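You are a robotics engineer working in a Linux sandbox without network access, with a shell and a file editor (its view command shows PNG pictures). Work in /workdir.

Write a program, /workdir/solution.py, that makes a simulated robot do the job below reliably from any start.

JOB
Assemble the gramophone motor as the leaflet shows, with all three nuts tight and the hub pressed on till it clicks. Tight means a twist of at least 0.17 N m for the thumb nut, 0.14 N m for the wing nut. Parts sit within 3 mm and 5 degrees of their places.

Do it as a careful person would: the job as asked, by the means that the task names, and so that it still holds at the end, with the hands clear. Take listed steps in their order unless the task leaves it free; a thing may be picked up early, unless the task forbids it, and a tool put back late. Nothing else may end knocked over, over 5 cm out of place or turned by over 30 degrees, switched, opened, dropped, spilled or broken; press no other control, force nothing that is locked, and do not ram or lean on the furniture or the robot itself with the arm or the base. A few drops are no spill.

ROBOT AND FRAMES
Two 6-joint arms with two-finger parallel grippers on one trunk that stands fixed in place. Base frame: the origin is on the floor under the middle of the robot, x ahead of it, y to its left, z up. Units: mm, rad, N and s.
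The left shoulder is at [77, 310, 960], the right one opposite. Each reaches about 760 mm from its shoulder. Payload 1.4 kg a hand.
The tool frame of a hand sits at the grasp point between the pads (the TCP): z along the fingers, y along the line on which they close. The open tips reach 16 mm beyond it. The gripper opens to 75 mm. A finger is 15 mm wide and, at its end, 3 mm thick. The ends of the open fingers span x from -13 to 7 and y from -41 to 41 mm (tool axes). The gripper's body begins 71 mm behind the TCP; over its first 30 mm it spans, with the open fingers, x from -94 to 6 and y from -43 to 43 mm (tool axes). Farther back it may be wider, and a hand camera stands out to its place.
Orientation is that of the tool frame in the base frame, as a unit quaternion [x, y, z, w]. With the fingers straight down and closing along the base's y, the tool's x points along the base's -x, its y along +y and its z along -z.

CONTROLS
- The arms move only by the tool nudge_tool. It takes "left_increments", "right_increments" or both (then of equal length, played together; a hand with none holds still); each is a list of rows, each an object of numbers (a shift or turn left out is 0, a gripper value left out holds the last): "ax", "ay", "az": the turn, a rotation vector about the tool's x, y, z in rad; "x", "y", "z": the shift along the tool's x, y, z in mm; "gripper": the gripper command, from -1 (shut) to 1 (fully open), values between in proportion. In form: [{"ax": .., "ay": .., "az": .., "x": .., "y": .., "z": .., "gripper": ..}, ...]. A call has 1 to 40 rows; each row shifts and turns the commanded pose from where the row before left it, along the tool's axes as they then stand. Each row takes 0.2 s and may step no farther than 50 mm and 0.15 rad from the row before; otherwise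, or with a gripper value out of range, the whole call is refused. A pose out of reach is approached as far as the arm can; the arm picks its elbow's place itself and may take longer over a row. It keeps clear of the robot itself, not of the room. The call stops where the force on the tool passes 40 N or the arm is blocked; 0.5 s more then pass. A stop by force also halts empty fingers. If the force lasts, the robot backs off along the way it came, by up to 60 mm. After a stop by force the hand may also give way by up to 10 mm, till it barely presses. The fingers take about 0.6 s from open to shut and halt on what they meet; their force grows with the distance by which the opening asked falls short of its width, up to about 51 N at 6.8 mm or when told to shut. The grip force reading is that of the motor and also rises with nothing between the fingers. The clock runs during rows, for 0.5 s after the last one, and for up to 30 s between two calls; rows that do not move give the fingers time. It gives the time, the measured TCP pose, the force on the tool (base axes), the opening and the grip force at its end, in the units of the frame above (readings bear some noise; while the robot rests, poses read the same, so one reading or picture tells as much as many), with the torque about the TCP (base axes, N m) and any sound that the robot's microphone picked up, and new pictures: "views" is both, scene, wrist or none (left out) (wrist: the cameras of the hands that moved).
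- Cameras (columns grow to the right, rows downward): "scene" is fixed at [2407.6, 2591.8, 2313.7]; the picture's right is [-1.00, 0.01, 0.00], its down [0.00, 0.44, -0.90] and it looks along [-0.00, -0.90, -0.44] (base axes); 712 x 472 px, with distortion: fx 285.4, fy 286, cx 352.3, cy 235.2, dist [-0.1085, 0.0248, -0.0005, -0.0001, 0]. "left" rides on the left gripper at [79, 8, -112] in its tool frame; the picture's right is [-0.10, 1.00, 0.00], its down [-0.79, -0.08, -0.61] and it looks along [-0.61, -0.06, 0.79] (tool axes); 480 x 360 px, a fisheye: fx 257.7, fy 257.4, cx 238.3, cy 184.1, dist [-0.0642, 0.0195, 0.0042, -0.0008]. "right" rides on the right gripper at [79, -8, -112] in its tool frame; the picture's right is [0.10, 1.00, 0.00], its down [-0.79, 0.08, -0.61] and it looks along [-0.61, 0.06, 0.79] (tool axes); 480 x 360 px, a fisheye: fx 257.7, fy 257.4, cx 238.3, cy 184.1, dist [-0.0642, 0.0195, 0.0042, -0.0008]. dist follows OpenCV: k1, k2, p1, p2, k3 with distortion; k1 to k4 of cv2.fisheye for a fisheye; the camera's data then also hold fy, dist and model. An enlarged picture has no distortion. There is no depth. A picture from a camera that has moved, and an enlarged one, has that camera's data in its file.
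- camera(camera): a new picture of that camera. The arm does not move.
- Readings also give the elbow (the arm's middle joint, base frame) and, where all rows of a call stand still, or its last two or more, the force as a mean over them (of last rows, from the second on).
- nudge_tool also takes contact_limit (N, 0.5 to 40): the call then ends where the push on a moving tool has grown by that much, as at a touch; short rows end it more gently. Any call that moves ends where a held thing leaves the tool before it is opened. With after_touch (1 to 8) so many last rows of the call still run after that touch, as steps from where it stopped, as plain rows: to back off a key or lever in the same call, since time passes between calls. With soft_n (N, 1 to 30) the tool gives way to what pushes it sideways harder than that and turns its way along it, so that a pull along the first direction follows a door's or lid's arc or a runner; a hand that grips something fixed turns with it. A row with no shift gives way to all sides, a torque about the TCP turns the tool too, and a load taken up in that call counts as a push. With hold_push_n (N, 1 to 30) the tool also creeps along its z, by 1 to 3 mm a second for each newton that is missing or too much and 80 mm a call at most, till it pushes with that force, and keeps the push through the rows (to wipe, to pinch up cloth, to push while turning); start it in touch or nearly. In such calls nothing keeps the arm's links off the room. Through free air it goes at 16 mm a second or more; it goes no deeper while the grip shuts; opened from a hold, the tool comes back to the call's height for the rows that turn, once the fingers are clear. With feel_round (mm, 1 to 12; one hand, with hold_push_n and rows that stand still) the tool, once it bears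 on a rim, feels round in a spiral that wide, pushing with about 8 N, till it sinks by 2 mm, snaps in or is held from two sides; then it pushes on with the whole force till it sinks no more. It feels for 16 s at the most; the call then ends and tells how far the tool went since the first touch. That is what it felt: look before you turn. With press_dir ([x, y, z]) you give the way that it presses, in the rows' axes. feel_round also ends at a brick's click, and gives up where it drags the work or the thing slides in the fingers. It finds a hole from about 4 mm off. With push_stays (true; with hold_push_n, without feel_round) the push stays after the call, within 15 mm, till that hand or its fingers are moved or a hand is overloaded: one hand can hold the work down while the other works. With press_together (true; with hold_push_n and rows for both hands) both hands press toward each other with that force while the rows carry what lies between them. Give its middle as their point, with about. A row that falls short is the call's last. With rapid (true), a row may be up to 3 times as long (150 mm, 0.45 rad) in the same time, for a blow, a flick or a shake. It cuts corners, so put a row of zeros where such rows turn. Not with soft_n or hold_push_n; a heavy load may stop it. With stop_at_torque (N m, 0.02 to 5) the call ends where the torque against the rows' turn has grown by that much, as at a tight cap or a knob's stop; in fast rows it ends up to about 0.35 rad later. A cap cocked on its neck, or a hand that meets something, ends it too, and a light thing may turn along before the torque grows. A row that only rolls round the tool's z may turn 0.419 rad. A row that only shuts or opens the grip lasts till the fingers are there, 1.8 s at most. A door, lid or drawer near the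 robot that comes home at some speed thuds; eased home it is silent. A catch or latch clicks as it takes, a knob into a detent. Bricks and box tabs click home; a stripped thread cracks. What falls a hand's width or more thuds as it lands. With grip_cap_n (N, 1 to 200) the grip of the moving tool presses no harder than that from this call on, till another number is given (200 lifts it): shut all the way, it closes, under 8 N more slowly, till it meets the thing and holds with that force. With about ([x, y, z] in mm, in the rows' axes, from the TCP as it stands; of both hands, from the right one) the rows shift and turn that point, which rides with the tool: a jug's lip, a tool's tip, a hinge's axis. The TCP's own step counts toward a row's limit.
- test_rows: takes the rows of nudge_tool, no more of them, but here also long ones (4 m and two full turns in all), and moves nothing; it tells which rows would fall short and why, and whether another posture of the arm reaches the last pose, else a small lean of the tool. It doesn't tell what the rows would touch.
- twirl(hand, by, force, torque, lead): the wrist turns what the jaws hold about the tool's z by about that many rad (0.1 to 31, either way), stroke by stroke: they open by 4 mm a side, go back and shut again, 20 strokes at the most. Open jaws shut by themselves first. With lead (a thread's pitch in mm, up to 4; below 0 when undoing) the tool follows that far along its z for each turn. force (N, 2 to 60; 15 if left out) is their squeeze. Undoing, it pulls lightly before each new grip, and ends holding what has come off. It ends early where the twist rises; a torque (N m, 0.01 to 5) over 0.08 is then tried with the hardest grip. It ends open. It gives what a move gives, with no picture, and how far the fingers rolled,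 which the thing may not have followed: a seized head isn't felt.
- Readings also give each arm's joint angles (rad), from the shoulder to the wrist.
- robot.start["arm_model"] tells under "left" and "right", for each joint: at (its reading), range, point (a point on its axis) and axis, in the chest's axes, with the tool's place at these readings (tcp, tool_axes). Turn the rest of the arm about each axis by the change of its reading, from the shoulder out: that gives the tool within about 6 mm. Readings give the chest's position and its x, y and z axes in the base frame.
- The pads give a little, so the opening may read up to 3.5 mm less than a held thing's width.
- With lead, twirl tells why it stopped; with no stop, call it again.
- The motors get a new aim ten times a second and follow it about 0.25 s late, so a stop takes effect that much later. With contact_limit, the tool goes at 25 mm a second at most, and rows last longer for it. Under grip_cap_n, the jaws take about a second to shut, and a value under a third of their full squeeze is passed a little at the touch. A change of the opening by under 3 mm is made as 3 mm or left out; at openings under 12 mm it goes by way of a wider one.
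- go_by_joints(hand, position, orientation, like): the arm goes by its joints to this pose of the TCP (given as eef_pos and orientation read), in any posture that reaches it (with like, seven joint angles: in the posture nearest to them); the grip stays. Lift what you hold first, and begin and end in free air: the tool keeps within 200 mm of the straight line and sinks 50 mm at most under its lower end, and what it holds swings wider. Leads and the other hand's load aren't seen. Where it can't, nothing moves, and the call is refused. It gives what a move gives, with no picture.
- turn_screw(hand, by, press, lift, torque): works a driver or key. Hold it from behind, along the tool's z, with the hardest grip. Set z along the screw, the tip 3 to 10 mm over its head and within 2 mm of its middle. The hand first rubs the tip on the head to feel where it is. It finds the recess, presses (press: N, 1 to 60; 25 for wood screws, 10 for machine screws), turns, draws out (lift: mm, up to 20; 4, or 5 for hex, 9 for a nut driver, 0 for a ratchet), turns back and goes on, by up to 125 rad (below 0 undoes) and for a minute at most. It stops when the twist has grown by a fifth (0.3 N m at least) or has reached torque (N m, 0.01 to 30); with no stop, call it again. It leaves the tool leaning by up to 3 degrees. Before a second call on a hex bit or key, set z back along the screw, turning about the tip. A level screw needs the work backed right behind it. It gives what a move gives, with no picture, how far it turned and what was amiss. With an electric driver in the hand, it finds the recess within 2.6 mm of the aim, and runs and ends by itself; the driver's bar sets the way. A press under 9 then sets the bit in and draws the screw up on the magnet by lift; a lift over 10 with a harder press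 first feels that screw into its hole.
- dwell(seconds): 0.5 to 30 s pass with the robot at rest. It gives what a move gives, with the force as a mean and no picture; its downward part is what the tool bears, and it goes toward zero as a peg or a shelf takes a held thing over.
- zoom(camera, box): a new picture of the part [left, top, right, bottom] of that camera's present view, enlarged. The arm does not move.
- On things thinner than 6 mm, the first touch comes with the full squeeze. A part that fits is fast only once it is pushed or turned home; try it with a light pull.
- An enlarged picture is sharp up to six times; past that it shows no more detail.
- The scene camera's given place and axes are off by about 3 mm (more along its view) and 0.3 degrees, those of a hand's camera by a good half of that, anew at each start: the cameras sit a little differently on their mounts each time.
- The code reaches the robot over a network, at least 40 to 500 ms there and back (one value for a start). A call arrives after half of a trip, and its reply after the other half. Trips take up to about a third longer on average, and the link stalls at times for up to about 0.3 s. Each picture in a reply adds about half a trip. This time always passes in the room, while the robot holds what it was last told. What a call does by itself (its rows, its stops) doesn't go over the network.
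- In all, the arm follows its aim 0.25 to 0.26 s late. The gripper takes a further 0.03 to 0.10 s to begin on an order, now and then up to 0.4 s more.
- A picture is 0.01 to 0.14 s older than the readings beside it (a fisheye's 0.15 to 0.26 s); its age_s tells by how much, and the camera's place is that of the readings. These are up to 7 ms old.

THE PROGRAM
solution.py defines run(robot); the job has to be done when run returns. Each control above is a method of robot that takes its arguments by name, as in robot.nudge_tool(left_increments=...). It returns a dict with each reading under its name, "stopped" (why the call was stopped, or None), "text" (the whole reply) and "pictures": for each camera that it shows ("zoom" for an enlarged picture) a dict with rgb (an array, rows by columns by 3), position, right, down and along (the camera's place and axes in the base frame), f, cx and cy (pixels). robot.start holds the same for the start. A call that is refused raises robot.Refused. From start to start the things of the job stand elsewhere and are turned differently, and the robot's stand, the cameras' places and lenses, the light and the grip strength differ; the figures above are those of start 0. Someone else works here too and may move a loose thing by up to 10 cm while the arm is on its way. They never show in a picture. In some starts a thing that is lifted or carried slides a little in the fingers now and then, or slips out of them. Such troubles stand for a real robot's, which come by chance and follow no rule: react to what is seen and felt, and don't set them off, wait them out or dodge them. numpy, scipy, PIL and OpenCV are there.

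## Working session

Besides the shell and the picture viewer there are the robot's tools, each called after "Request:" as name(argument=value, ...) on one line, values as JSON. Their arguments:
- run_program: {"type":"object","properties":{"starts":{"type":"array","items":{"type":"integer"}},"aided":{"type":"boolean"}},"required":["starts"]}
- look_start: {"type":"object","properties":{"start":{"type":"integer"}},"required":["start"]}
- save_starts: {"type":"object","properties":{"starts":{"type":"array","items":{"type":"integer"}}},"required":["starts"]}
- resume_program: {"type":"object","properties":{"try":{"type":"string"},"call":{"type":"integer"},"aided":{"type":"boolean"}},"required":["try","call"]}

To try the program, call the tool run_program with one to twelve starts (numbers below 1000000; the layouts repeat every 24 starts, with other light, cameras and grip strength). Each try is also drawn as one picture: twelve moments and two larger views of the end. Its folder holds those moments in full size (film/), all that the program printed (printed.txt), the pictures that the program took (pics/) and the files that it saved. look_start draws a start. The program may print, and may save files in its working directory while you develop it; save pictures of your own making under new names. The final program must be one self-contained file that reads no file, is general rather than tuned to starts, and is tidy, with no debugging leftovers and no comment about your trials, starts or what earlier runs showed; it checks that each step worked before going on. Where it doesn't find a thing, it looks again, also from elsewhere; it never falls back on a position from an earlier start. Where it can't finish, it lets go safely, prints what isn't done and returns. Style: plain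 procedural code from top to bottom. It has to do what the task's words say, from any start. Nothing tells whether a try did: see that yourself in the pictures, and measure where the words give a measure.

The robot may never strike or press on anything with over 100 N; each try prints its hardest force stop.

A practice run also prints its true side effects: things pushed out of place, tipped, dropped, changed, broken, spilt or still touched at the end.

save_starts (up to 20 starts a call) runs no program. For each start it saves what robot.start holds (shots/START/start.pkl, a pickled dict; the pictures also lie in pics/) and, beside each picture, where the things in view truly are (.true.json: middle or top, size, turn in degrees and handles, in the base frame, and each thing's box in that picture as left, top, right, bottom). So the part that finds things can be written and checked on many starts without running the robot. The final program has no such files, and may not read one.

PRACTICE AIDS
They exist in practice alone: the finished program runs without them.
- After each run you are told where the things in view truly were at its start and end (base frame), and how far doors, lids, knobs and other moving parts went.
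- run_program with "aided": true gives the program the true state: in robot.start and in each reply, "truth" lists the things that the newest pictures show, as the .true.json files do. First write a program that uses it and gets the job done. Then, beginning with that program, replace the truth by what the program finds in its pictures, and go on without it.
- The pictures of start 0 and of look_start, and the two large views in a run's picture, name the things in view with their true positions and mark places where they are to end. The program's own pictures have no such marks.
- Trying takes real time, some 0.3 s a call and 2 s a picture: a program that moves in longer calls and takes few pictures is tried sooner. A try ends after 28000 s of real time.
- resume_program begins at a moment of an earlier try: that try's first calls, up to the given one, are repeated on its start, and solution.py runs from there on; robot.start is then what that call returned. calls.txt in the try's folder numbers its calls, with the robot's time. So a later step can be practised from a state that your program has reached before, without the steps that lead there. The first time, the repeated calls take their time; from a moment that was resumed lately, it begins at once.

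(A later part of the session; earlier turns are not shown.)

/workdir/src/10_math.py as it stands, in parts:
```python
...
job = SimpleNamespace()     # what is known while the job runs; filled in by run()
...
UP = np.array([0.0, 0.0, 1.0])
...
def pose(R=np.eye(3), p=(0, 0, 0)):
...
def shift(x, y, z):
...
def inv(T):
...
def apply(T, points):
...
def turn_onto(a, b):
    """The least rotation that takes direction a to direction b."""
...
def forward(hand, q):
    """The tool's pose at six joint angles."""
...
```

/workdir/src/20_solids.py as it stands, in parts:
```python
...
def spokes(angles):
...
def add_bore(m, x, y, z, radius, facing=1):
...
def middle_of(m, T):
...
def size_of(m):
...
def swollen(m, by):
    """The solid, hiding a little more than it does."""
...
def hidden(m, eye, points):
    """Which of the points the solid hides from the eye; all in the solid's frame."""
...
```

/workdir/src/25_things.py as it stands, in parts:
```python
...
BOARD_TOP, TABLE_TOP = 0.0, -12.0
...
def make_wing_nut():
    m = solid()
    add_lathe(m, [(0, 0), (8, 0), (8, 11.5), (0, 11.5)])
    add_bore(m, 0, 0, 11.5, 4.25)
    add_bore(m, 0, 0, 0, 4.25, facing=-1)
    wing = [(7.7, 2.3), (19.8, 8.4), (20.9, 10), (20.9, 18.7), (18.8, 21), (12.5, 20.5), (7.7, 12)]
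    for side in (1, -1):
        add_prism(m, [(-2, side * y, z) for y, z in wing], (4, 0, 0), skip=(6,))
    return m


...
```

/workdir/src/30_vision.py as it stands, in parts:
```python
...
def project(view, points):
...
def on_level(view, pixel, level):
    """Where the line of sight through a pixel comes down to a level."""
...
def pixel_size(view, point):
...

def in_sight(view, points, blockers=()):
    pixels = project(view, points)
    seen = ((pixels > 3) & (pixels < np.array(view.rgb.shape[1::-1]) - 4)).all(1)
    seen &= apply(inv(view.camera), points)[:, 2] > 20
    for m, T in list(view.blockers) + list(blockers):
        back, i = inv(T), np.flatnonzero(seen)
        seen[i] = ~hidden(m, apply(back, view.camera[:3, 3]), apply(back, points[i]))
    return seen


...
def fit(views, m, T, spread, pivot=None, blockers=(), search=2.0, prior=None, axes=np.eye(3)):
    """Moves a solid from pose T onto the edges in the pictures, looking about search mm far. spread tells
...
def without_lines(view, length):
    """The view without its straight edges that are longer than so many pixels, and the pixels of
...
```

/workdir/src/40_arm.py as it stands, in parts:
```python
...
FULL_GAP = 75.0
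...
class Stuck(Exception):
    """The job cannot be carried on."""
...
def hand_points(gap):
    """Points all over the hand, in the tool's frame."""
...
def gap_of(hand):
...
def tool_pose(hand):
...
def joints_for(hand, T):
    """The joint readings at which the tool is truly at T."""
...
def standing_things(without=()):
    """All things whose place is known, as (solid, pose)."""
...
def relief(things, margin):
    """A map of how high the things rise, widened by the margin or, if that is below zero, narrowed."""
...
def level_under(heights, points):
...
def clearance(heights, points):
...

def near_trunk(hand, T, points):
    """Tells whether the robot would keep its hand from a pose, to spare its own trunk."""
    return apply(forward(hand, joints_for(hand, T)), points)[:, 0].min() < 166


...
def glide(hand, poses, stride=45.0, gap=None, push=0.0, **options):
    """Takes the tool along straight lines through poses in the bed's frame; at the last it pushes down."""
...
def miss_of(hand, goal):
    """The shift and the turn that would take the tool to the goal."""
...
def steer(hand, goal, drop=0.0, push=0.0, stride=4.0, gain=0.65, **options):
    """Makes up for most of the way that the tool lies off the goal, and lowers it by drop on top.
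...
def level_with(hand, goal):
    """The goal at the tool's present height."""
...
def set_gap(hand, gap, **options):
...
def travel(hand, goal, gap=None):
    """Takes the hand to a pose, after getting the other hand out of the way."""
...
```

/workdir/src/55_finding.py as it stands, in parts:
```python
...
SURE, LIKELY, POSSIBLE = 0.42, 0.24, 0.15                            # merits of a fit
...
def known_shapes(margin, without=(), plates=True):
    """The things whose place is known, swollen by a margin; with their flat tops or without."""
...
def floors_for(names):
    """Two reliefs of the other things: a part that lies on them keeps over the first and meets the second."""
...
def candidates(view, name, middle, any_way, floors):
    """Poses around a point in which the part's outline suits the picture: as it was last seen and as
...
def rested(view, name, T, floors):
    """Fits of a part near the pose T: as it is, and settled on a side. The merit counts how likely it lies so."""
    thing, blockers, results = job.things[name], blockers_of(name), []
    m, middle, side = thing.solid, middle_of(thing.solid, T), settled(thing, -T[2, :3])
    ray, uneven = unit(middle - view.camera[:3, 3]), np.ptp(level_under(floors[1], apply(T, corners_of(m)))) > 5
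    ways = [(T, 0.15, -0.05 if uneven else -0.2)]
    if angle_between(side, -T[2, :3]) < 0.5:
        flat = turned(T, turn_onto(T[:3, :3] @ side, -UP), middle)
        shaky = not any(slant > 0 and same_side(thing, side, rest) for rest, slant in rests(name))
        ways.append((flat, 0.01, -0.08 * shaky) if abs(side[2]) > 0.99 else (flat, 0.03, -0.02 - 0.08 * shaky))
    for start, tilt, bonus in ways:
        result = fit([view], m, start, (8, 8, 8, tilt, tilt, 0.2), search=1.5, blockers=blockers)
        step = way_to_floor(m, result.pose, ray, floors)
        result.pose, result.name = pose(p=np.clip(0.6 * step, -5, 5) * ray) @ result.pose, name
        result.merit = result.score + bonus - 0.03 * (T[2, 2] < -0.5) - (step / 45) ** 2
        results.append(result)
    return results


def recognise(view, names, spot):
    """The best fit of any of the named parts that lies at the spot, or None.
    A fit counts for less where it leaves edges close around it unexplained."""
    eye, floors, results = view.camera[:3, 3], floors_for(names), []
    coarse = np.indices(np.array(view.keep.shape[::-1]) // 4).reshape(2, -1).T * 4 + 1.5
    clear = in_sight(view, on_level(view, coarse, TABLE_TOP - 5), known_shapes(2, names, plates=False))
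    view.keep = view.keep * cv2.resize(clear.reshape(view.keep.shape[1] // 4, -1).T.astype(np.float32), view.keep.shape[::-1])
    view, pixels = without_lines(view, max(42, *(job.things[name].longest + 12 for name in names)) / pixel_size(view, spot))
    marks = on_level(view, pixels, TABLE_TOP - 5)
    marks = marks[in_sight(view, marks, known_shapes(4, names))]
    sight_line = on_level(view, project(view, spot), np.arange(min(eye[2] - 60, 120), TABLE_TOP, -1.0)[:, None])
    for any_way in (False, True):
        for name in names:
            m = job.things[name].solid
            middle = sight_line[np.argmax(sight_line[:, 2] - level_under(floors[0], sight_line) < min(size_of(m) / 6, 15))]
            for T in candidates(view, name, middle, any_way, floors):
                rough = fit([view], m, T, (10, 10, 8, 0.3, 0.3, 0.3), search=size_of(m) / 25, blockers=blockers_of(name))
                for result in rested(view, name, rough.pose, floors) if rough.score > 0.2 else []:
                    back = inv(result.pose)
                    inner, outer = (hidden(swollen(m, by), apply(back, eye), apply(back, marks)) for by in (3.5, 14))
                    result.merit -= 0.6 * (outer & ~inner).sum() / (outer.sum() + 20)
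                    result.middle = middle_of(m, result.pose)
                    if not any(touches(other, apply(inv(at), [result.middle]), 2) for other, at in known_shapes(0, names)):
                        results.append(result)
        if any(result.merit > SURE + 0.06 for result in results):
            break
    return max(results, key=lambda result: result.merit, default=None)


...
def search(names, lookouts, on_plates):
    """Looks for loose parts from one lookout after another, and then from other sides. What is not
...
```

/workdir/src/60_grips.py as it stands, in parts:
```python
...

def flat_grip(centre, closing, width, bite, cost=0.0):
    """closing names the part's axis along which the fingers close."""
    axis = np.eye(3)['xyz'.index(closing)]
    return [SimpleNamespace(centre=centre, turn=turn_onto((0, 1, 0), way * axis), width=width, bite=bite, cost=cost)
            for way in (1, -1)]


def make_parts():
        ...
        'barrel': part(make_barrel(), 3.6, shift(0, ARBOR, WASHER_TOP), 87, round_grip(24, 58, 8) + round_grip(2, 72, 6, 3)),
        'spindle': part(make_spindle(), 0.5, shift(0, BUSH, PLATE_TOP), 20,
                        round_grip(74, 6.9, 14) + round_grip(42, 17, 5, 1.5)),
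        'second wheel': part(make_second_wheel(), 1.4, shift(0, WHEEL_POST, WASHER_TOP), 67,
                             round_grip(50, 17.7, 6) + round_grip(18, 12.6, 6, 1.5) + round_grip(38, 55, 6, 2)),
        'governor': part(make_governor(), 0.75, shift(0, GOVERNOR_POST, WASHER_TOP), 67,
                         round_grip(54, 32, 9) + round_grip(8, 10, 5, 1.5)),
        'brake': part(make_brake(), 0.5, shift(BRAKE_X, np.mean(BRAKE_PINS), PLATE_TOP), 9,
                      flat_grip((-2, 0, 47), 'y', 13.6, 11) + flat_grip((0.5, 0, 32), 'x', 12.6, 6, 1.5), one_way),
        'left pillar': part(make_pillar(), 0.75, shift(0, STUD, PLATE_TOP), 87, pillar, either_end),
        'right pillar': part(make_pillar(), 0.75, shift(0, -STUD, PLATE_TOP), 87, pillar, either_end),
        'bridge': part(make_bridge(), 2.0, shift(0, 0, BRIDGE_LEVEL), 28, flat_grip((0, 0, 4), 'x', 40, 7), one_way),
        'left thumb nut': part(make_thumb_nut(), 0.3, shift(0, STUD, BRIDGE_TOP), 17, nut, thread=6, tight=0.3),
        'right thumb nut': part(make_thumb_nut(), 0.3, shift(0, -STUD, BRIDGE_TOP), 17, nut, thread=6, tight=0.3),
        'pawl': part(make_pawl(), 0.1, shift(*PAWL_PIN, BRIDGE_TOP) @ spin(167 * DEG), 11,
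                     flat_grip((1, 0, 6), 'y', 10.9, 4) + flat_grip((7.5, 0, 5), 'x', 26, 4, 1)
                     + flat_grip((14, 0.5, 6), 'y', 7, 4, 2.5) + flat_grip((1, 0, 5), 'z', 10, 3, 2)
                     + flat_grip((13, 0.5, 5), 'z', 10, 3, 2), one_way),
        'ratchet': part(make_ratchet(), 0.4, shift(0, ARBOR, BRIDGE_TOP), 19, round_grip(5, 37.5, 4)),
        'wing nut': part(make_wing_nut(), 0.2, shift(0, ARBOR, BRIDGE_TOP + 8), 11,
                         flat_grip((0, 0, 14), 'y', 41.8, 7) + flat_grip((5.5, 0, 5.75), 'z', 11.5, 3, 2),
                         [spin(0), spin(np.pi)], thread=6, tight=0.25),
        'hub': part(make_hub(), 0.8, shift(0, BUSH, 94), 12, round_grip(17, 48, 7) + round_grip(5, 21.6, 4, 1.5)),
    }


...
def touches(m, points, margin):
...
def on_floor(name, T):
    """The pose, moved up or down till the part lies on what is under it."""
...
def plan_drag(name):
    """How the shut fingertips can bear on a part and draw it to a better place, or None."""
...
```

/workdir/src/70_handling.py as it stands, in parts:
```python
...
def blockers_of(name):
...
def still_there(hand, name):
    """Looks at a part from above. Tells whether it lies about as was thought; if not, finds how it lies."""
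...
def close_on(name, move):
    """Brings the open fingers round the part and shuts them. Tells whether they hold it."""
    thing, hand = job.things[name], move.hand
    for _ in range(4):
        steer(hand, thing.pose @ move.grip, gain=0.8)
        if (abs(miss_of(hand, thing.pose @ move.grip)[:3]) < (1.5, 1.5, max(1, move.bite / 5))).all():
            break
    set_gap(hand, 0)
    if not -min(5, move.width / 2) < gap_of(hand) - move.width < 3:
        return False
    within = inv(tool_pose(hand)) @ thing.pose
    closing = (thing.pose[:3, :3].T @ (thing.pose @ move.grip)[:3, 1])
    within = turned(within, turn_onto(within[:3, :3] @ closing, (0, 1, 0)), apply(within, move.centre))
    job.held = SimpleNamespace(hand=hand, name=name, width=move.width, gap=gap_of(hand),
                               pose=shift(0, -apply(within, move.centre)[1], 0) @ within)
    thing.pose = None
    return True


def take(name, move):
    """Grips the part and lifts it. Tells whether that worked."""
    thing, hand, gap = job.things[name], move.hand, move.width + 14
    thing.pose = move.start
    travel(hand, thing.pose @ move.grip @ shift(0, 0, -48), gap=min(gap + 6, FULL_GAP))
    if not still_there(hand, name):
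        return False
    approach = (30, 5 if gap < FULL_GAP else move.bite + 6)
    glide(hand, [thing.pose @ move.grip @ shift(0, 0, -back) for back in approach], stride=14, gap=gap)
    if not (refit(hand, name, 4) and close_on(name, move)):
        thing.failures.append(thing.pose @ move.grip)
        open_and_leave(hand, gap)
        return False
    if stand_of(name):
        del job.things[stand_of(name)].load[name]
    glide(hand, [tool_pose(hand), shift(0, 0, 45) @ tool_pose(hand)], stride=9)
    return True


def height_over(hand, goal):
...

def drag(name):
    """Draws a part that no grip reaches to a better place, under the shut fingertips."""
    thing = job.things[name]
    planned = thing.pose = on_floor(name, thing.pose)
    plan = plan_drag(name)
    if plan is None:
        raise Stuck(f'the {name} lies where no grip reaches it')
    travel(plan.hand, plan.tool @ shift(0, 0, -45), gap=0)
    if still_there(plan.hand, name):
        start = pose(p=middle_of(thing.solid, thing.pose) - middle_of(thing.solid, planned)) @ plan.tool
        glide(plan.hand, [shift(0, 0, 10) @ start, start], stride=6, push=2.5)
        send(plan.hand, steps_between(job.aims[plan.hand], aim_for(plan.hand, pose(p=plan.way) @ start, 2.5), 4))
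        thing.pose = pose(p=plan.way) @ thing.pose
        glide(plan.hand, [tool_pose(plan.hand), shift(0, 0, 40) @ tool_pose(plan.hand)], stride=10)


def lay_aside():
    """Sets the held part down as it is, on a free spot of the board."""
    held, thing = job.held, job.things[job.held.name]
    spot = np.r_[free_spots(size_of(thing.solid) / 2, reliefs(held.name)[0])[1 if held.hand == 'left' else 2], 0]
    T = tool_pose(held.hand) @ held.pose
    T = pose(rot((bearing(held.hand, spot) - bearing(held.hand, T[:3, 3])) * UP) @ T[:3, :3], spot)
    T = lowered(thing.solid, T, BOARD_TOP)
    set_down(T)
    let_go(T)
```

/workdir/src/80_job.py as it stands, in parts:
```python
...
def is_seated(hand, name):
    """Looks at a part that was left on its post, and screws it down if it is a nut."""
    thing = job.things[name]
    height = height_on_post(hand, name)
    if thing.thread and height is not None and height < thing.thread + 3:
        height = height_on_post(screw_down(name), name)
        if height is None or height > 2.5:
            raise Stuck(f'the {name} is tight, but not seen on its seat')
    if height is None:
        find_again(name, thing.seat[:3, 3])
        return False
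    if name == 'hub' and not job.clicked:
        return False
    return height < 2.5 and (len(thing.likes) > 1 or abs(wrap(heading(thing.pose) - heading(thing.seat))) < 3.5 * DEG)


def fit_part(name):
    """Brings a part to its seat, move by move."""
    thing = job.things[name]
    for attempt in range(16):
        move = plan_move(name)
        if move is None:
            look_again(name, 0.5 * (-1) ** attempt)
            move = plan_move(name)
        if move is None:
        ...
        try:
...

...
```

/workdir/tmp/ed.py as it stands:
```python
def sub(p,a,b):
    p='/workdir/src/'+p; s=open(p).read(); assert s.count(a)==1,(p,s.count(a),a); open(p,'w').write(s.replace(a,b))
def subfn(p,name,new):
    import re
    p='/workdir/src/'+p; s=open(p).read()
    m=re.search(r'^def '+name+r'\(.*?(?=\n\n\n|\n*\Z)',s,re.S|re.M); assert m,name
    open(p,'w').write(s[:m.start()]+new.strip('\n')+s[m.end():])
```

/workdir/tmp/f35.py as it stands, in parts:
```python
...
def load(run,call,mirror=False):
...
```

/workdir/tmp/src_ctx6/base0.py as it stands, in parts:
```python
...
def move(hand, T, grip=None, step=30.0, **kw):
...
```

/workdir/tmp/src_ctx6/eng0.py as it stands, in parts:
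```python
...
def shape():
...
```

```bash
cd /workdir && cat > tmp/e38.py <<'EOF'
exec(open('/workdir/tmp/ed.py').read())
# 1 mask
sub('30_vision.py', '''def in_sight(view, points, blockers=()):''', '''def behind(view, m, T, points):
    return hidden(m, apply(inv(T), view.camera[:3, 3]), apply(inv(T), points))


def in_sight(view, points, blockers=()):''')
sub('30_vision.py', '''        back, i = inv(T), np.flatnonzero(seen)
        seen[i] = ~hidden(m, apply(back, view.camera[:3, 3]), apply(back, points[i]))
''', '''        seen[seen] = ~behind(view, m, T, points[seen])
''')
subfn('55_finding.py', 'recognise', '''
def without_others(view, names):
    """The view without the other known things, except where one of the named parts was seen before them."""
    coarse = np.indices(np.array(view.keep.shape[::-1]) // 4).reshape(2, -1).T * 4 + 1.5
    ends = on_level(view, coarse, TABLE_TOP - 5)
    clear = in_sight(view, ends, known_shapes(2, names, plates=False))
    for thing in (job.things[name] for name in names):
        if thing.pose is not None:
            clear |= in_sight(view, ends) & behind(view, swollen(thing.solid, 10), thing.pose, ends)
    clear = cv2.resize(clear.reshape(view.keep.shape[1] // 4, -1).T.astype(np.float32), view.keep.shape[::-1])
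    return SimpleNamespace(**{**vars(view), 'keep': view.keep * clear})


def recognise(view, names, spot):
    """The best fit of any of the named parts that lies at the spot, or None.
    A fit counts for less where it leaves edges close around it unexplained."""
    eye, floors, results = view.camera[:3, 3], floors_for(names), []
    longest = max(42, *(job.things[name].longest + 12 for name in names))
    view, pixels = without_lines(without_others(view, names), longest / pixel_size(view, spot))
    marks = on_level(view, pixels, TABLE_TOP - 5)
    marks = marks[in_sight(view, marks, known_shapes(4, names))]
    sight_line = on_level(view, project(view, spot), np.arange(min(eye[2] - 60, 120), TABLE_TOP, -1.0)[:, None])
    for any_way in (False, True):
        for name in names:
            m = job.things[name].solid
            middle = sight_line[np.argmax(sight_line[:, 2] - level_under(floors[0], sight_line) < min(size_of(m) / 6, 15))]
            for T in candidates(view, name, middle, any_way, floors):
                rough = fit([view], m, T, (10, 10, 8, 0.3, 0.3, 0.3), search=size_of(m) / 25, blockers=blockers_of(name))
                for result in rested(view, name, rough.pose, floors) if rough.score > 0.2 else []:
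                    inner, outer = (behind(view, swollen(m, by), result.pose, marks) for by in (3.5, 14))
                    result.merit -= 0.6 * (outer & ~inner).sum() / (outer.sum() + 20)
                    result.middle = middle_of(m, result.pose)
                    if not any(touches(other, apply(inv(at), [result.middle]), 2) for other, at in known_shapes(0, names)):
                        results.append(result)
        if any(result.merit > SURE + 0.06 for result in results):
            break
    return max(results, key=lambda result: result.merit, default=None)
''')
# 2 wing nut
sub('25_things.py', '''    add_bore(m, 0, 0, 11.5, 4.25)
''', '''    m.lumps = [np.vstack([8.3 * spokes(np.arange(8) * np.pi / 4) + z * UP for z in (0, 11.5)])]
    add_bore(m, 0, 0, 11.5, 4.25)
''')
subfn('60_grips.py', 'flat_grip', '''
def flat_grip(centres, closing, width, bite, cost=0.0):
    """closing is the part's direction along which the fingers close."""
    return [SimpleNamespace(centre=centre, turn=turn_onto((0, 1, 0), way * np.array(closing)), width=width, bite=bite, cost=cost)
            for centre in centres for way in (1, -1)]
''')
sub('60_grips.py', '''flat_grip((-2, 0, 47), 'y', 13.6, 11) + flat_grip((0.5, 0, 32), 'x', 12.6, 6, 1.5)''', '''flat_grip([(-2, 0, 47)], (0, 1, 0), 13.6, 11) + flat_grip([(0.5, 0, 32)], (1, 0, 0), 12.6, 6, 1.5)''')
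sub('60_grips.py', '''flat_grip((0, 0, 4), 'x', 40, 7)''', '''flat_grip([(0, 0, 4)], (1, 0, 0), 40, 7)''')
sub('60_grips.py', '''                     flat_grip((1, 0, 6), 'y', 10.9, 4) + flat_grip((7.5, 0, 5), 'x', 26, 4, 1)
                     + flat_grip((14, 0.5, 6), 'y', 7, 4, 2.5) + flat_grip((1, 0, 5), 'z', 10, 3, 2)
                     + flat_grip((13, 0.5, 5), 'z', 10, 3, 2), one_way),''', '''                     flat_grip([(1, 0, 6)], (0, 1, 0), 10.9, 4) + flat_grip([(7.6, -0.7, 5)], (1, -0.1, 0), 26.2, 4, 1)
                     + flat_grip([(14, 0.5, 6)], (0, 1, 0), 7, 4, 2.5) + flat_grip([(1, 0, 5), (13, 0.5, 5)], UP, 10, 3, 2)
                     + flat_grip([(7.6, -0.7, 1.5), (7.6, -0.7, 8.5), (7.3, -3.7, 5), (7.9, 2.3, 5)], (1, -0.1, 0), 26.2, 4, 3)
                     + flat_grip([(7, 1.2, 1.5), (7, 1.2, 5), (7, 1.2, 8.5)], (1, 0.18, 0), 25.6, 4, 3), one_way),''')
sub('60_grips.py', '''flat_grip((0, 0, 14), 'y', 41.8, 7) + flat_grip((5.5, 0, 5.75), 'z', 11.5, 3, 2),''', '''flat_grip([(0, 0, 14)], (0, 1, 0), 41.8, 7) + flat_grip([(5.5, 0, 5.75)], UP, 11.5, 3, 2)
                         + flat_grip([(0, 0, 14)], (0.14, 1, 0), 41.8, 7, 0.1) + flat_grip([(0, 0, 14)], (-0.14, 1, 0), 41.8, 7, 0.1),''')
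# 5
sub('55_finding.py', 'pose(p=np.clip(0.6 * step, -5, 5) * ray)', 'pose(p=(step - np.clip(0.4 * step, -2, 2)) * ray)')
# 7
sub('80_job.py', 'if height is None or height > 2.5:', 'if height is None or height > 4.5:')
sub('80_job.py', '''            raise Stuck(f'the {name} is tight, but not seen on its seat')
''', '''            raise Stuck(f'the {name} is tight, but not seen on its seat')
        return True
''')
sub('80_job.py', 'for attempt in range(16):', 'for attempt in range(20):')
EOF
python3 tmp/e38.py && ./mk.sh full && cat tmp/dev.py tmp/t35.py tmp/f35.py | head -80; ls runs/037_start54 | head -30
```

```text
2472 solution.py
import sys,pickle,time,json,glob
for _f in sorted(glob.glob('/workdir/src/[1-8][0-9]_*.py')): exec(compile(open(_f).read(),_f,'exec'))
np.set_printoptions(precision=2,suppress=True,linewidth=200)
def cam_pose(p):
    u,_,vt=np.linalg.svd(np.array([p['right'],p['down'],p['along']],float).T); return pose(u@vt,p['position'])
def rpose(r,h): return pose(Rotation.from_quat(r[h+'_orientation']).as_matrix(),r[h+'_eef_pos'])
def pview(p,cam=None): return make_view(p['rgb'],p['f'],(p['cx'],p['cy']),cam_pose(p) if cam is None else cam)
def sheet(ims,cols,out,w=None):
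    w=w or ims[0].shape[1]
    ims=[cv2.resize(np.ascontiguousarray(i),(w,w*i.shape[0]//i.shape[1]),interpolation=cv2.INTER_AREA) for i in ims]
    H=max(i.shape[0] for i in ims); ims=[np.vstack([i,np.zeros((H-i.shape[0],w,3),np.uint8)]) for i in ims]
    while len(ims)%cols: ims.append(np.zeros_like(ims[0]))
    cv2.imwrite(out,np.vstack([np.hstack(ims[i:i+cols]) for i in range(0,len(ims),cols)]))
def draw(view,items,k=2,text='',gamma=0.75,blockers=()):
    im=cv2.resize((255*(view.rgb[:,:,::-1]/255.)**gamma).astype(np.uint8),None,fx=k,fy=k,interpolation=cv2.INTER_CUBIC)
    for i,(m,T) in enumerate(items):
        e=outline(view,m,T,[o for j,o in enumerate(items) if j!=i]+list(blockers),spacing=4)
        if not len(e): continue
        uv=in_picture(view,e,T)[0]; w=matches(view,e,T,1.3)[2]
        for p,ww in zip(uv,w): cv2.circle(im,tuple(np.round(((p+0.5)*k-0.5)*8).astype(int)),8,(0,255,0) if ww>0.3 else (255,0,255),-1,cv2.LINE_AA,3)
    im=np.ascontiguousarray(im[::-1,::-1]); cv2.putText(im,text,(5,30),0,1,(0,0,255),2); return im
def bundle(build,g,free,views,Ts,widths=(5,4,3,2,1.5,1.3,1.3),gs=1.0,spread=(3,3,3,.03,.03,.03),group=None,blockers=None,pivots=None):
    """geometry fit; Ts are poses per group"""
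    global steps_along
    g=dict(g); g0=dict(g); group=group or list(range(len(views))); T0=list(Ts); Ts=list(Ts); nf=len(free); orig=steps_along
    for width in widths:
        rec=[]
        def record(L): rec.append(orig(L)); return rec[-1]
        steps_along=record; m=build(g); ms=[]
        for k in free:
            it=iter(rec); steps_along=lambda L: next(it); ms.append(build({**g,k:g[k]+0.01}))
        steps_along=orig
        m.edges[:,TOOTH]=np.arange(len(m.edges))
        H=np.zeros((nf+6*len(Ts),)*2); b=np.zeros(len(H)); sc=[]
        for i,v in enumerate(views):
            T=Ts[group[i]]; e=outline(v,m,T,blockers[i] if blockers else ())
            if len(e)<5: continue
            idx=e[:,TOOTH].astype(int); slope,r,w=matches(v,e,T,width); sc.append(w.mean()); w=w*e[:,CREASE]/(width+.5)**2
            J=np.zeros((len(e),len(H))); radial=unit(e[:,POINT]-m.edges[idx,POINT])
            for j,mm in enumerate(ms):
                d=mm.edges[idx,POINT]-m.edges[idx,POINT]+radial*(abs(mm.edges[idx,LIMB])-abs(m.edges[idx,LIMB]))[:,None]
                J[:,j]=((d@T[:3,:3].T)*slope).sum(1)/0.01
            piv=T0[group[i]][:3,3] if pivots is None else pivots[group[i]]
            J[:,nf+6*group[i]:nf+6*group[i]+6]=np.c_[slope,np.cross(apply(T,e[:,POINT])-piv,slope)]
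            H+=J.T@(J*w[:,None]); b+=J.T@(w*r)
        W=np.r_[np.full(nf,1/gs**2),np.tile(1/np.square(spread),len(Ts))]
        P=[T0[i][:3,3] if pivots is None else pivots[i] for i in range(len(Ts))]
        b-=W*np.concatenate([[g[k]-g0[k] for k in free]]+[untwist(T@inv(t0),p) for T,t0,p in zip(Ts,T0,P)])
        H+=np.diag(W); x=np.linalg.solve(H,b)
        for j,k in enumerate(free): g[k]+=x[j]
        Ts=[twist(x[nf+6*i:nf+6*i+6],P[i])@T for i,T in enumerate(Ts)]
    sd=np.sqrt(np.diag(np.linalg.inv(H)))
    print(' '.join(f'{k}={g[k]:.2f}({sd[j]:.2f})' for j,k in enumerate(free)),'score',np.round(np.mean(sc),2))
    return g,Ts
def undist(p,f=600,c=(240,240),n=480):
    u,v=np.meshgrid(np.arange(n),np.arange(n)); P=np.stack([(u-c[0])/f,(v-c[1])/f,np.ones_like(u)],-1).reshape(1,-1,3)
    K=np.array([[p['f'],0,p['cx']],[0,p['fy'],p['cy']],[0,0,1]])
    uv=cv2.fisheye.projectPoints(P,np.zeros(3),np.zeros(3),K,np.array(p['dist'][:4],float))[0].reshape(n,n,2).astype(np.float32)
    return dict(p,rgb=cv2.remap(p['rgb'],uv,None,cv2.INTER_CUBIC),f=f,cx=c[0],cy=c[1])
exec(open('/workdir/tmp/f35.py').read())
for run in sys.argv[1:]:
    run,_,only=run.partition(':'); only=[int(x) for x in only.split(',')] if only else None
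    run='035_start'+run if '_' not in run else run
    for call,spot,old in ids(run):
        if only and call not in only: continue
        view=load(run,call); names=unknown(job.parts)
        if not names: names=[min(job.parts,key=lambda n:np.linalg.norm(middle_of(job.things[n].solid,job.things[n].pose)-spot))]
        if 'right thumb nut' in names and 'left thumb nut' in names: names.remove('right thumb nut')
        t=time.time(); r=recognise(view,names,spot); t=time.time()-t
        o=re.match(r'(.*?) \((.*?) merit (\S+)',old)
        print(run[-2:],call,len(names),f'{t:.0f}s', 'None' if r is None else f'{r.name} merit {r.merit:.2f} sc {r.score:.2f} {r.middle.round(0)} h {heading(r.pose)/DEG:.0f} t {angle_between(r.pose[:3,2],UP)/DEG:.0f} '+truth_of(view,r.name,r.middle),'| old',(o[2],o[3]) if o else None,flush=True)
exec(open('/workdir/tmp/dev.py').read())
import re
TRUE_NAMES = {'barrel': 'spring barrel', 'spindle': 'turntable spindle', 'brake': 'speed brake', 'left pillar': 'pillar', 'right pillar': 'pillar', 'bridge': 'motor bridge',
              'left thumb nut': 'thumb nut', 'right thumb nut': 'thumb nut', 'ratchet': 'ratchet wheel', 'hub': 'turntable hub'}
_L={}
def log(run):
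    if run not in _L: _L[run]=pickle.load(open(f'/workdir/runs/{run}/log.pkl','rb'))['pics']
    return _L[run]
def origin(run):
calls.txt
film
film.png
log.pkl
ov_001.jpg
ov_002.jpg
ov_003.jpg
ov_004.jpg
ov_005.jpg
ov_006.jpg
ov_007.jpg
ov_008.jpg
ov_009.jpg
ov_010.jpg
ov_011.jpg
ov_012.jpg
ov_013.jpg
ov_014.jpg
ov_015.jpg
ov_016.jpg
ov_017.jpg
ov_018.jpg
ov_019.jpg
ov_020.jpg
ov_021.jpg
ov_022.jpg
ov_023.jpg
ov_024.jpg
ov_025.jpg
ov_026.jpg
```

```bash
cd /workdir && export OMP_NUM_THREADS=1; cat tmp/f35.py | tail -n +9; python3 tmp/t35.py 037_start56:605,610 037_start49:607 037_start63:455; ls runs/037_start54/state* runs/037_start55/state* runs/037_start57/state*| tr '\n' ' ' | sed 's/runs\/037_//g'; grep -h "steer drop 0.0" runs/037_start*/printed.txt | head -5
```

```text
def origin(run):
    for p in log(run):
        for t in p['truth'] or []:
            if t['name']=='motor bed': return np.array([t['centre'][0],t['centre'][1],752.])
def base_things():
    parts, stands = make_parts(), make_stands()
    job.parts, job.stands, job.things = list(parts), list(stands), {**parts, **stands}
    for name, m in (('bed', make_bed()), ('board', make_board()), ('unexplored', make_unexplored())):
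        job.things[name] = SimpleNamespace(solid=m, pose=np.eye(4), fixed=name == 'bed')
    job.unex=job.things['unexplored']
base_things()
def load(run,call,mirror=False):
    i,p=[(i,p) for i,p in enumerate(log(run)) if p['call']==call][0]
    fn=sorted([x for x in glob.glob(f'/workdir/runs/{run}/pics/*.png') if '/000_' not in x],key=lambda x:int(x.split('/')[-1].split('_')[0]))[i]
    job.things['unexplored']=job.unex
    for n in list(job.things):
        if n in p['poses']: job.things[n].pose,job.things[n].fixed=p['poses'][n]
        else: del job.things[n]
    if p['wide']:
        import json
        raw=cv2.imread(fn)[:,:,::-1]
        j=json.load(open(fn[:-3]+'json'))
        job.lenses={p['hand']:j}
        f, centre = 330.0, (560.0, 300.0)
        u, v = np.meshgrid(np.arange(1120.0), np.arange(520.0))
        source = fisheye_pixels(p['hand'], np.dstack([u - centre[0], v - centre[1], np.full(u.shape, f)]))
        rgb = cv2.remap(np.ascontiguousarray(raw), source.astype(np.float32), None, cv2.INTER_CUBIC, borderMode=cv2.BORDER_REPLICATE)
    else: rgb=np.ascontiguousarray(cv2.imread(fn)[:,:,::-1])
    view=make_view(rgb,p['f'],p['centre'],p['camera']); view.tool=p['tool']; view.hand=p['hand']
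    view.blockers=[(make_hand(p['gap']),view.tool)]
    if p['wide']:
        fm=source-(239.5,179.5); view.keep*=(abs(fm)<(238,178)).all(2)&(np.linalg.norm(fm,axis=2)<262)
    view.truth=p['truth']; view.O=origin(run)
    return view
def truth_of(view,name,c):
    ts=[t for t in view.truth or [] if t['name']==TRUE_NAMES.get(name,name)]
    if not ts: return 'unseen'
    t=min(ts,key=lambda t:np.linalg.norm(t['centre']-view.O-c))
    return f"d {(t['centre']-view.O-c).round(0)} yaw {t['yaw']} tilt {t['tilt']}"
def ids(run):
    out=[]
    for l in open(f'/workdir/runs/{run}/printed.txt'):
        m=re.match(r'\[(\d+) .*identify (left|right) .*?\[\s*([-\d. ]+)\] -> (.*)',l)
        if m: out.append((int(m[1]),np.array(m[3].split(),float),m[4].strip()))
    return out
56 605 1 1s hub merit 0.54 sc 0.54 [156. 102.  16.] h -31 t 0 d [-1. -1. -0.] yaw -178.0 tilt 0 | old ('hub', '-0.79')
56 610 1 1s hub merit 0.56 sc 0.56 [154. 100.  16.] h -21 t 0 d [ 1.  1. -0.] yaw -178.0 tilt 0 | old ('hub', '-0.96')
49 607 1 1s hub merit 0.57 sc 0.57 [153.  41.  16.] h -40 t 0 d [-3.  0. -0.] yaw -164.0 tilt 0 | old ('hub', '-0.38')
63 455 1 4s wing nut merit 0.33 sc 0.41 [-82. 303.   6.] h 78 t 91 d [-0. -1.  2.] yaw -99.0 tilt 90 | old ('wing nut', '0.33')
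start54/state_0019_cal_left.pkl start54/state_0042_cal_right.pkl start54/state_0074_survey.pkl start54/state_0099_barrel.pkl start54/state_0120_spindle.pkl start54/state_0142_second_wheel.pkl start54/state_0172_governor.pkl start54/state_0214_brake.pkl start54/state_0251_left_pillar.pkl start54/state_0277_right_pillar.pkl start54/state_0303_bridge.pkl start54/state_0363_left_thumb_nut.pkl start54/state_0418_right_thumb_nut.pkl start54/state_0508_ratchet.pkl start54/state_0656_wing_nut.pkl start54/state_0683_hub.pkl start55/state_0019_cal_left.pkl start55/state_0042_cal_right.pkl start55/state_0076_survey.pkl start55/state_0106_barrel.pkl start55/state_0131_spindle.pkl start55/state_0153_second_wheel.pkl start55/state_0175_governor.pkl start55/state_0199_brake.pkl start55/state_0224_left_pillar.pkl start55/state_0253_right_pillar.pkl start55/state_0276_bridge.pkl start55/state_0328_left_thumb_nut.pkl start55/state_0437_right_thumb_nut.pkl start55/state_0580_ratchet.pkl start55/state_0654_wing_nut.pkl start55/state_0680_hub.pkl start57/state_0019_cal_left.pkl start57/state_0042_cal_right.pkl start57/state_0080_survey.pkl start57/state_0102_barrel.pkl start57/state_0124_spindle.pkl start57/state_0162_second_wheel.pkl start57/state_0182_governor.pkl start57/state_0204_brake.pkl start57/state_0225_left_pillar.pkl start57/state_0254_right_pillar.pkl start57/state_0286_bridge.pkl start57/state_0347_left_thumb_nut.pkl start57/state_0407_right_thumb_nut.pkl start57/state_0427_pawl.pkl start57/state_0540_wing_nut.pkl [83 t=231 r=746/335]     steer drop 0.0 miss [ 0.8 -0.8  0.6 -0.1  0.2  0.1] z 21.6 slack 1.0 Fz 0.8
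[88 t=240 r=766/356]     steer drop 0.0 miss [-0.6 -1.2 -4.2  0.1  0.4 -0.1] z 39.7 slack 2.4 Fz -1.8
[97 t=252 r=796/383]     steer drop 0.0 miss [ 0.5 -0.4 -1.2 -0.1 -0.2  0.2] z 34.3 slack 1.2 Fz 0.0
[103 t=261 r=823/409]     steer drop 0.0 miss [ 0.7  1.6 -3.   0.1 -0.  -0. ] z 151.2 slack 3.9 Fz -3.2
[120 t=286 r=887/469]     steer drop 0.0 miss [ 0.   0.5 -0.7  0.1 -0.1 -0.3] z 86.7 slack 2.2 Fz 0.4
```

```bash
cd /workdir && export OMP_NUM_THREADS=1; python3 - <<'EOF'
import re,glob,numpy as np
res=[]
for f in sorted(glob.glob('runs/037_start*/printed.txt')):
    cur=[]
    for l in open(f):
        if ' refit ' in l: cur=[]
        m=re.search(r'steer drop 0.0 miss \[([^\]]*)\]',l)
        if m: cur.append(np.abs(np.array(m[1].split(),float)[:3]).max())
        if ' took ' in l and cur: res.append((f[9:16],l.split()[0],cur,l.split('took')[1][:25])); cur=[]
print(len(res), np.bincount([len(r[2]) for r in res]))
print(np.percentile([r[2][0] for r in res],[50,90,99]))
for r in res:
    if max(r[2])>5 or len(r[2])==4: print(r[0],r[1],np.array(r[2]),r[3].strip())
EOF
```

```text
202 [  0 102  60  11  29]
[1.6   3.8   5.795]
start49 [501 [14.4 14.4 14.4 14.4] wing nut False gap 26.0
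start49 [512 [4.4 5.4 0.8] wing nut True gap 11.4 g
start49 [529 [3.7 4.1 4.6 5.4] wing nut True gap 40.7 g
start50 [473 [4.5 4.6 4.6 4.3] wing nut True gap 40.6 g
start50 [553 [1.7 1.7 4.3 3.3] hub True gap 46.6 grip f
start51 [329 [1.8 1.6 1.8 1.1] right thumb nut True gap
start51 [483 [3.9 5.2 5.4 3.8] wing nut True gap 40.6 g
start54 [84 [2.7 2.1 2.2 2.3] barrel True gap 56.3 gri
start54 [536 [4.2 4.  5.4 5.8] wing nut False gap 55.6
start54 [565 [3.5 4.  3.8 3.4] wing nut False gap 56.0
start54 [594 [5.2 3.7 3.7 3.8] wing nut True gap 40.7 g
start55 [560 [4.8 2.8 1.8 1.6] ratchet True gap 35.0 gr
start55 [591 [5.3 4.5 4.9 4.7] wing nut True gap 40.8 g
start56 [412 [1.  1.  1.  0.9] pawl True gap 9.6 grip f
start56 [477 [4.3 4.  4.2 4.5] wing nut True gap 40.6 g
start57 [466 [4.5 4.3 4.3 4.1] wing nut True gap 40.5 g
start61 [409 [1.9 1.  1.  1. ] pawl True gap 9.2 grip f
start61 [479 [4.8 6.1 6.  5.5] wing nut True gap 40.5 g
start61 [558 [1.7 1.5 1.5 1.6] hub True gap 46.5 grip f
start63 [391 [2.6 2.5 2.4 2.2] pawl True gap 9.4 grip f
start63 [465 [2.8 2.9 2.6 2.4] wing nut False gap 25.0
start63 [491 [4.  5.7 6.  5. ] wing nut True gap 40.7 g
start66 [440 [3.4 1.8 1.6 0.6] ratchet True gap 35.3 gr
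start66 [456 [1.6 5.3] wing nut False gap 62.3
start66 [483 [3.9 3.9 4.3 4.2] wing nut False gap 56.2
start68 [395 [1.6 1.2 1.1 1.2] pawl True gap 9.4 grip f
start68 [447 [30.8 30.8 30.8 30.8] wing nut False gap 25.9
start68 [460 [2.1 2.2 2.  1.7] wing nut True gap 11.5 g
start68 [477 [4.8 4.8 4.9 4.2] wing nut True gap 40.9 g
start68 [550 [5.8 1.1] hub True gap 46.5 grip f
start69 [152 [2.5 4.4 4.  0.7] governor True gap 31.0 g
start69 [493 [3.9 3.7 3.6 2.9] wing nut True gap 40.7 g
```

```bash
cd /workdir && export OMP_NUM_THREADS=1; cat > tmp/e38b.py <<'EOF'
exec(open('/workdir/tmp/ed.py').read())
sub('70_handling.py', '''    """Brings the open fingers round the part and shuts them. Tells whether they hold it."""
    thing, hand = job.things[name], move.hand
    for _ in range(4):
        steer(hand, thing.pose @ move.grip, gain=0.8)
        if (abs(miss_of(hand, thing.pose @ move.grip)[:3]) < (1.5, 1.5, max(1, move.bite / 5))).all():
            break
    set_gap(hand, 0)
''', '''    """Brings the open fingers round the part and shuts them. Tells whether they hold it.
    Tips that are to end on the floor are steered into place a little above it."""
    thing, hand = job.things[name], move.hand
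    room = clearance(relief(standing_things([name]), 0), apply(thing.pose @ move.grip, hand_points(gap_of(hand))))
    hover = 2.5 * (room < 1.5)
    goal = shift(0, 0, hover) @ thing.pose @ move.grip
    for _ in range(4):
        steer(hand, goal, gain=0.8)
        miss = abs(miss_of(hand, goal)[:3])
        if miss.max() > 9:
            return False
        if (miss < (1.5, 1.5, max(1, move.bite / 5))).all():
            break
    if hover:
        steer(hand, goal, drop=hover, push=1.5, stride=3)
    set_gap(hand, 0)
''')
sub('70_handling.py', '''    if not still_there(hand, name):
        return False
    approach''', '''    if not still_there(hand, name) or near_trunk(hand, thing.pose @ move.grip, hand_points(min(gap, FULL_GAP)), 0):
        return False
    approach''')
subfn('40_arm.py', 'near_trunk', '''
def near_trunk(hand, T, points, margin=9.0):
    """Tells whether the robot would keep its hand from a pose, to spare its own trunk."""
    return apply(forward(hand, joints_for(hand, T)), points)[:, 0].min() < 157 + margin
''')
subfn('70_handling.py', 'drag', '''
def drag(name):
    """Draws a part that no grip reaches to a better place, under the shut fingertips."""
    thing = job.things[name]
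    planned = thing.pose = on_floor(name, thing.pose)
    plan = plan_drag(name)
    if plan is None:
        raise Stuck(f'the {name} lies where no grip reaches it')
    hand = plan.hand
    travel(hand, plan.tool @ shift(0, 0, -45), gap=0)
    if not still_there(hand, name):
        return
    start = pose(p=middle_of(thing.solid, thing.pose) - middle_of(thing.solid, planned)) @ plan.tool
    end = pose(p=plan.way) @ start
    glide(hand, [shift(0, 0, 15) @ start], stride=10)
    for height in (9, 5):
        steer(hand, shift(0, 0, height) @ start, gain=0.9)
    steer(hand, level_with(hand, start), drop=height_over(hand, start), push=2.5)
    for _ in range(8):
        way_left = np.linalg.norm(miss_of(hand, end)[:2])
        if way_left < 3 or np.linalg.norm((job.aims[hand] - job.read_poses[hand])[:2, 3]) > 35:
            break
        steer(hand, level_with(hand, end), gain=min(1, 15 / way_left))
    thing.pose = pose(p=(tool_pose(hand) - start)[:3, 3] * [1, 1, 0]) @ thing.pose
    glide(hand, [tool_pose(hand), shift(0, 0, 40) @ tool_pose(hand)], stride=10)
''')
EOF
python3 tmp/e38b.py; tmp/g 037_start57 427 445 "identify|PLAN|RAKE|drag|SKIP" 220; tmp/g 037_start54 418 440 "identify|PLAN|RAKE|drag|SKIP" 220 | head -5;  tmp/g 037_start55 437 450 "identify|PLAN|RAKE|drag|SKIP" 220 | head -5
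```

```text
[427] PLAN ratchet NONE [284.8 309.6 -6. ] head -158 tilt 1 d [-5. -5. -2.] yaw 108.0 tilt 0
[430] ov142 id left -> False (ratchet merit -0.78 score 0.23 [283.5 274.8 9.4] head -173 tilt 159 d [51. -16. -17.] yaw 107.0 tilt 0)
[433] ov144 id left -> True (ratchet merit 0.33 score 0.37 [341.1 260.9 -6. ] head -1 tilt 1 d [-6. -2. -2.] yaw 107.0 tilt 0)
[434] ov145 id left -> False 
[435] ov146 id left -> False (ratchet merit -0.17 score 0.28 [207.1 236. 5.5] head 146 tilt 40 d [128. 23. -14.] yaw 107.0 tilt 0)
[436] ov147 id left -> False (ratchet merit -0.32 score 0.28 [170.1 388.4 24. ] head -167 tilt 135 d [165. -129. -32.] yaw 107.0 tilt 0)
[438] ov148 id left -> True (ratchet merit 0.40 score 0.45 [341.3 259.6 -6.1] head -1 tilt 1 d [-6. -1. -2.] yaw 107.0 tilt 0)
[438] PLAN ratchet NONE [341.3 259.6 -6.1] head -1 tilt 1 d [-6. -1. -2.] yaw 107.0 tilt 0
[438] RAKE ratchet [341.3 259.6 -6.1] head -1 tilt 1 d [-6. -1. -2.] yaw 107.0 tilt 0
[438] drag plan None
[438] PLAN wing nut left cost 5.0 leans 44 -45 from [-114.89 -142.18 8.12] to SEAT
[440] ov149 id left -> True (wing nut merit 0.50 score 0.57 [-110.4 -141.6 8.5] head 58 tilt 90 d [0. 2. -1.] yaw -125.0 tilt 90)
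[440] PLAN wing nut right cost 12.1 leans 9 16 from [-110.42 -141.63 8. ] to [-99. 43.5 7.9] head 51 tilt 90 
[443] ov150 id right -> True (wing nut merit 0.48 score 0.53 [-112.2 -141.1 7.2] head 56 tilt 90 d [2. 1. 1.] yaw -125.0 tilt 90)
[418] PLAN pawl NONE [-158.7 -1.2 -6.7] head 103 tilt 89 d [5. -1. -2.] yaw -77.0 tilt 90
[421] ov132 id left -> True (pawl merit 0.70 score 0.74 [-156.3 0.9 -7.6] head 103 tilt 90 d [2. -3. -1.] yaw -77.0 tilt 90)
[421] PLAN pawl NONE [-156.3 0.9 -7.6] head 103 tilt 90 d [2. -3. -1.] yaw -77.0 tilt 90
[421] RAKE pawl [-156.3 0.9 -7.6] head 103 tilt 90 d [2. -3. -1.] yaw -77.0 tilt 90
[421] drag plan ('left', array([-10.61, 10.61, 0. ]), np.float64(0.21955832166856332), array([0., 0., -1.]), array([-0.65, 0.76, 0. ]))
[437] PLAN pawl NONE [-152.1 56.9 -8.4] head 79 tilt 90 d [3. -3. 1.] yaw 81.0 tilt 90
[440] ov135 id left -> True (pawl merit 0.57 score 0.64 [-152.1 55.8 -8.9] head -99 tilt 89 d [3. -2. 2.] yaw 81.0 tilt 90)
[440] PLAN pawl NONE [-152.1 55.8 -8.9] head -99 tilt 89 d [3. -2. 2.] yaw 81.0 tilt 90
[440] RAKE pawl [-152.1 55.8 -8.9] head -99 tilt 89 d [3. -2. 2.] yaw 81.0 tilt 90
[440] drag plan ('left', array([-15., 0., 0.]), np.float64(0.20872219993962363), array([0., 0., -1.]), array([-0.66, 0.75, 0. ]))
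```

```bash
cd /workdir && export OMP_NUM_THREADS=1; grep -n "ratchet" runs/037_start57/printed.txt | head -12 | cut -c1-220; python3 - <<'EOF'
import json,glob
for s in range(24):
    fs=glob.glob(f'shots/{s}/**/*.true.json',recursive=True)
    seen={}
    for f in fs:
        j=json.load(open(f)); j=j['things'] if isinstance(j,dict) else j
        for t in j: seen[(t['name'],round(t['centre'][1]/10))]=t
    bed=[t for (n,_),t in seen.items() if n=='motor bed']
    y0=bed[0]['centre'][1] if bed else 0
    print(s,int(y0),' | '.join(f"{n.split()[0] if n.split()[0]!='turntable' else 'hub'} {t['centre'][0]-465:.0f},{t['centre'][1]-y0:.0f}" for (n,_),t in sorted(seen.items()) if n in('spring barrel','thumb nut','ratchet wheel','pawl','wing nut','turntable hub')))
EOF
```

```text
58:[63 t=148 r=526/238]   ov33 identify left 3 [262. 300.   0.] -> True (ratchet merit 0.18 score 0.28 [279.1 307.4  -5. ] head 2 tilt 0 TRUE [280. 305.  -8.] d [ 1. -2. -3.] yaw 108.0 tilt 0)
65:[70 t=198 r=637/286]   ov38 identify left ['pawl', 'ratchet'] [279.06 307.4   -4.98] -> True (ratchet merit 0.40 score 0.45 [284.8 309.6  -6. ] head -158 tilt 1 TRUE [280. 305.  -8.] d [-5. -5. -2.] yaw 108.0 tilt 0)
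400:[427 t=880 r=2906/2479] PLAN ratchet NONE [284.8 309.6  -6. ] head -158 tilt 1 TRUE [280. 305.  -8.] d [-5. -5. -2.] yaw 108.0 tilt 0
402:[430 t=890 r=2919/2490]   ov142 identify left ['ratchet'] [284.84 309.64  -6.03] -> False (ratchet merit -0.78 score 0.23 [283.5 274.8   9.4] head -173 tilt 159 TRUE [335. 259.  -8.] d [ 51. -16. -17.] yaw 107.0 tilt
403:[430 t=890 r=2919/2490] FIND ratchet [284.84 309.64  -6.03]
406:[433 t=894 r=2929/2497]   ov144 identify left ['ratchet'] [316. 270.   0.] -> True (ratchet merit 0.33 score 0.37 [341.1 260.9  -6. ] head -1 tilt 1 TRUE [335. 259.  -8.] d [-6. -2. -2.] yaw 107.0 tilt 0)
407:[434 t=894 r=2934/2501]   ov145 identify left ['ratchet'] [156. 108.   0.] -> False 
408:[435 t=894 r=2940/2504]   ov146 identify left ['ratchet'] [198. 218.   0.] -> False (ratchet merit -0.17 score 0.28 [207.1 236.    5.5] head 146 tilt 40 TRUE [335. 259.  -8.] d [128.  23. -14.] yaw 107.0 tilt 0)
409:[436 t=894 r=2944/2507]   ov147 identify left ['ratchet'] [158. 396.   0.] -> False (ratchet merit -0.32 score 0.28 [170.1 388.4  24. ] head -167 tilt 135 TRUE [335. 259.  -8.] d [ 165. -129.  -32.] yaw 107.0 tilt 0)
411:[438 t=906 r=2952/2513]   ov148 identify left ['ratchet'] [341.05 260.91  -5.98] -> True (ratchet merit 0.40 score 0.45 [341.3 259.6  -6.1] head -1 tilt 1 TRUE [335. 259.  -8.] d [-6. -1. -2.] yaw 107.0 tilt 0)
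412:[438 t=906 r=2953/2513] PLAN ratchet NONE [341.3 259.6  -6.1] head -1 tilt 1 TRUE [335. 259.  -8.] d [-6. -1. -2.] yaw 107.0 tilt 0
413:[438 t=906 r=2953/2513] RAKE ratchet [341.3 259.6  -6.1] head -1 tilt 1 TRUE [335. 259.  -8.] d [-6. -1. -2.] yaw 107.0 tilt 0
0 0 pawl -117,209 | ratchet 227,223 | spring 105,165 | thumb -134,-186 | thumb -70,201 | hub 157,67 | wing -125,34
1 0 pawl -104,141 | ratchet 93,176 | spring 199,239 | thumb -121,-198 | thumb -98,208 | hub 150,6 | wing -151,-77
2 -85 pawl -124,71 | ratchet 128,129 | spring 158,308 | thumb -54,-331 | thumb -54,-212 | hub 129,23 | wing -74,172
3 0 pawl -27,-280 | ratchet 235,216 | spring 105,165 | thumb -52,145 | thumb -128,160 | hub 90,301 | wing -69,262
4 -135 pawl -124,37 | ratchet 77,169 | spring 186,275 | thumb -43,-335 | thumb -67,-278 | hub 122,57 | wing -75,294
5 0 pawl -154,-9 | ratchet 72,218 | spring 105,115 | thumb -137,-47 | thumb -93,134 | hub 129,-11 | wing -113,-225
6 15 pawl -154,-2 | ratchet 224,260 | spring 109,235 | thumb -98,-270 | thumb -152,162 | hub 116,149 | wing -94,84
7 -35 pawl -149,54 | ratchet 234,273 | spring 134,208 | thumb -56,-248 | thumb -101,170 | hub 125,37 | wing -59,210
8 -35 pawl -61,224 | ratchet 90,335 | spring 105,200 | thumb -35,-318 | thumb -169,-218 | hub 155,101 | wing -126,36
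9 -35 pawl -95,170 | ratchet 280,305 | spring 105,200 | thumb -70,-317 | thumb -151,171 | hub 148,84 | wing -111,-142
10 -35 pawl -154,-153 | ratchet 118,329 | spring 136,205 | thumb -53,-321 | thumb -110,-151 | hub 139,71 | wing -156,-4
11 15 pawl -97,184 | ratchet 84,192 | spring 203,259 | thumb -139,-5 | thumb -90,42 | hub 175,335 | wing -104,264
12 0 pawl -132,-203 | ratchet 83,140 | spring 186,207 | thumb -66,-323 | thumb -77,-277 | hub 156,5 | wing -150,105
13 0 pawl -87,-245 | ratchet 136,26 | spring 107,185 | thumb -34,-284 | thumb -53,253 | hub 180,306 | wing -112,182
14 0 pawl -58,170 | ratchet 217,262 | spring 105,215 | thumb -115,-122 | thumb -51,220 | hub 123,30 | wing -120,18
15 -35 pawl -90,-254 | ratchet 87,217 | spring 203,286 | thumb -38,-202 | thumb -129,-122 | hub 139,34 | wing -134,-50
16 65 pawl -68,328 | ratchet 154,331 | spring 131,175 | thumb -126,-263 | thumb -131,-159 | hub 124,69 | wing 67,380
17 -35 pawl -154,-156 | ratchet 173,331 | spring 120,214 | thumb -150,-78 | thumb -152,-35 | hub 110,100 | wing -133,8
18 65 pawl -124,-91 | ratchet 158,294 | spring 105,186 | thumb -101,-281 | thumb -81,178 | hub 151,84 | wing -113,78
19 -35 pawl -52,172 | ratchet 133,333 | spring 121,191 | thumb -131,-239 | thumb -151,-47 | hub 118,42 | wing -62,223
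20 0 pawl -49,-367 | ratchet 252,190 | spring 105,115 | thumb -139,-57 | thumb -75,87 | hub 107,-25 | wing -147,-295
21 -35 pawl -155,-37 | ratchet 111,317 | spring 112,183 | thumb -107,-245 | thumb -53,-215 | hub 155,67 | wing -174,-142
22 -35 pawl -151,-209 | ratchet 172,270 | spring 117,147 | thumb -55,-224 | thumb -153,12 | hub 144,24 | wing -151,122
23 -35 pawl -154,35 | ratchet 100,290 | spring 117,213 | thumb -84,-182 | thumb -89,163 | hub 115,69 | wing -121,-136
```

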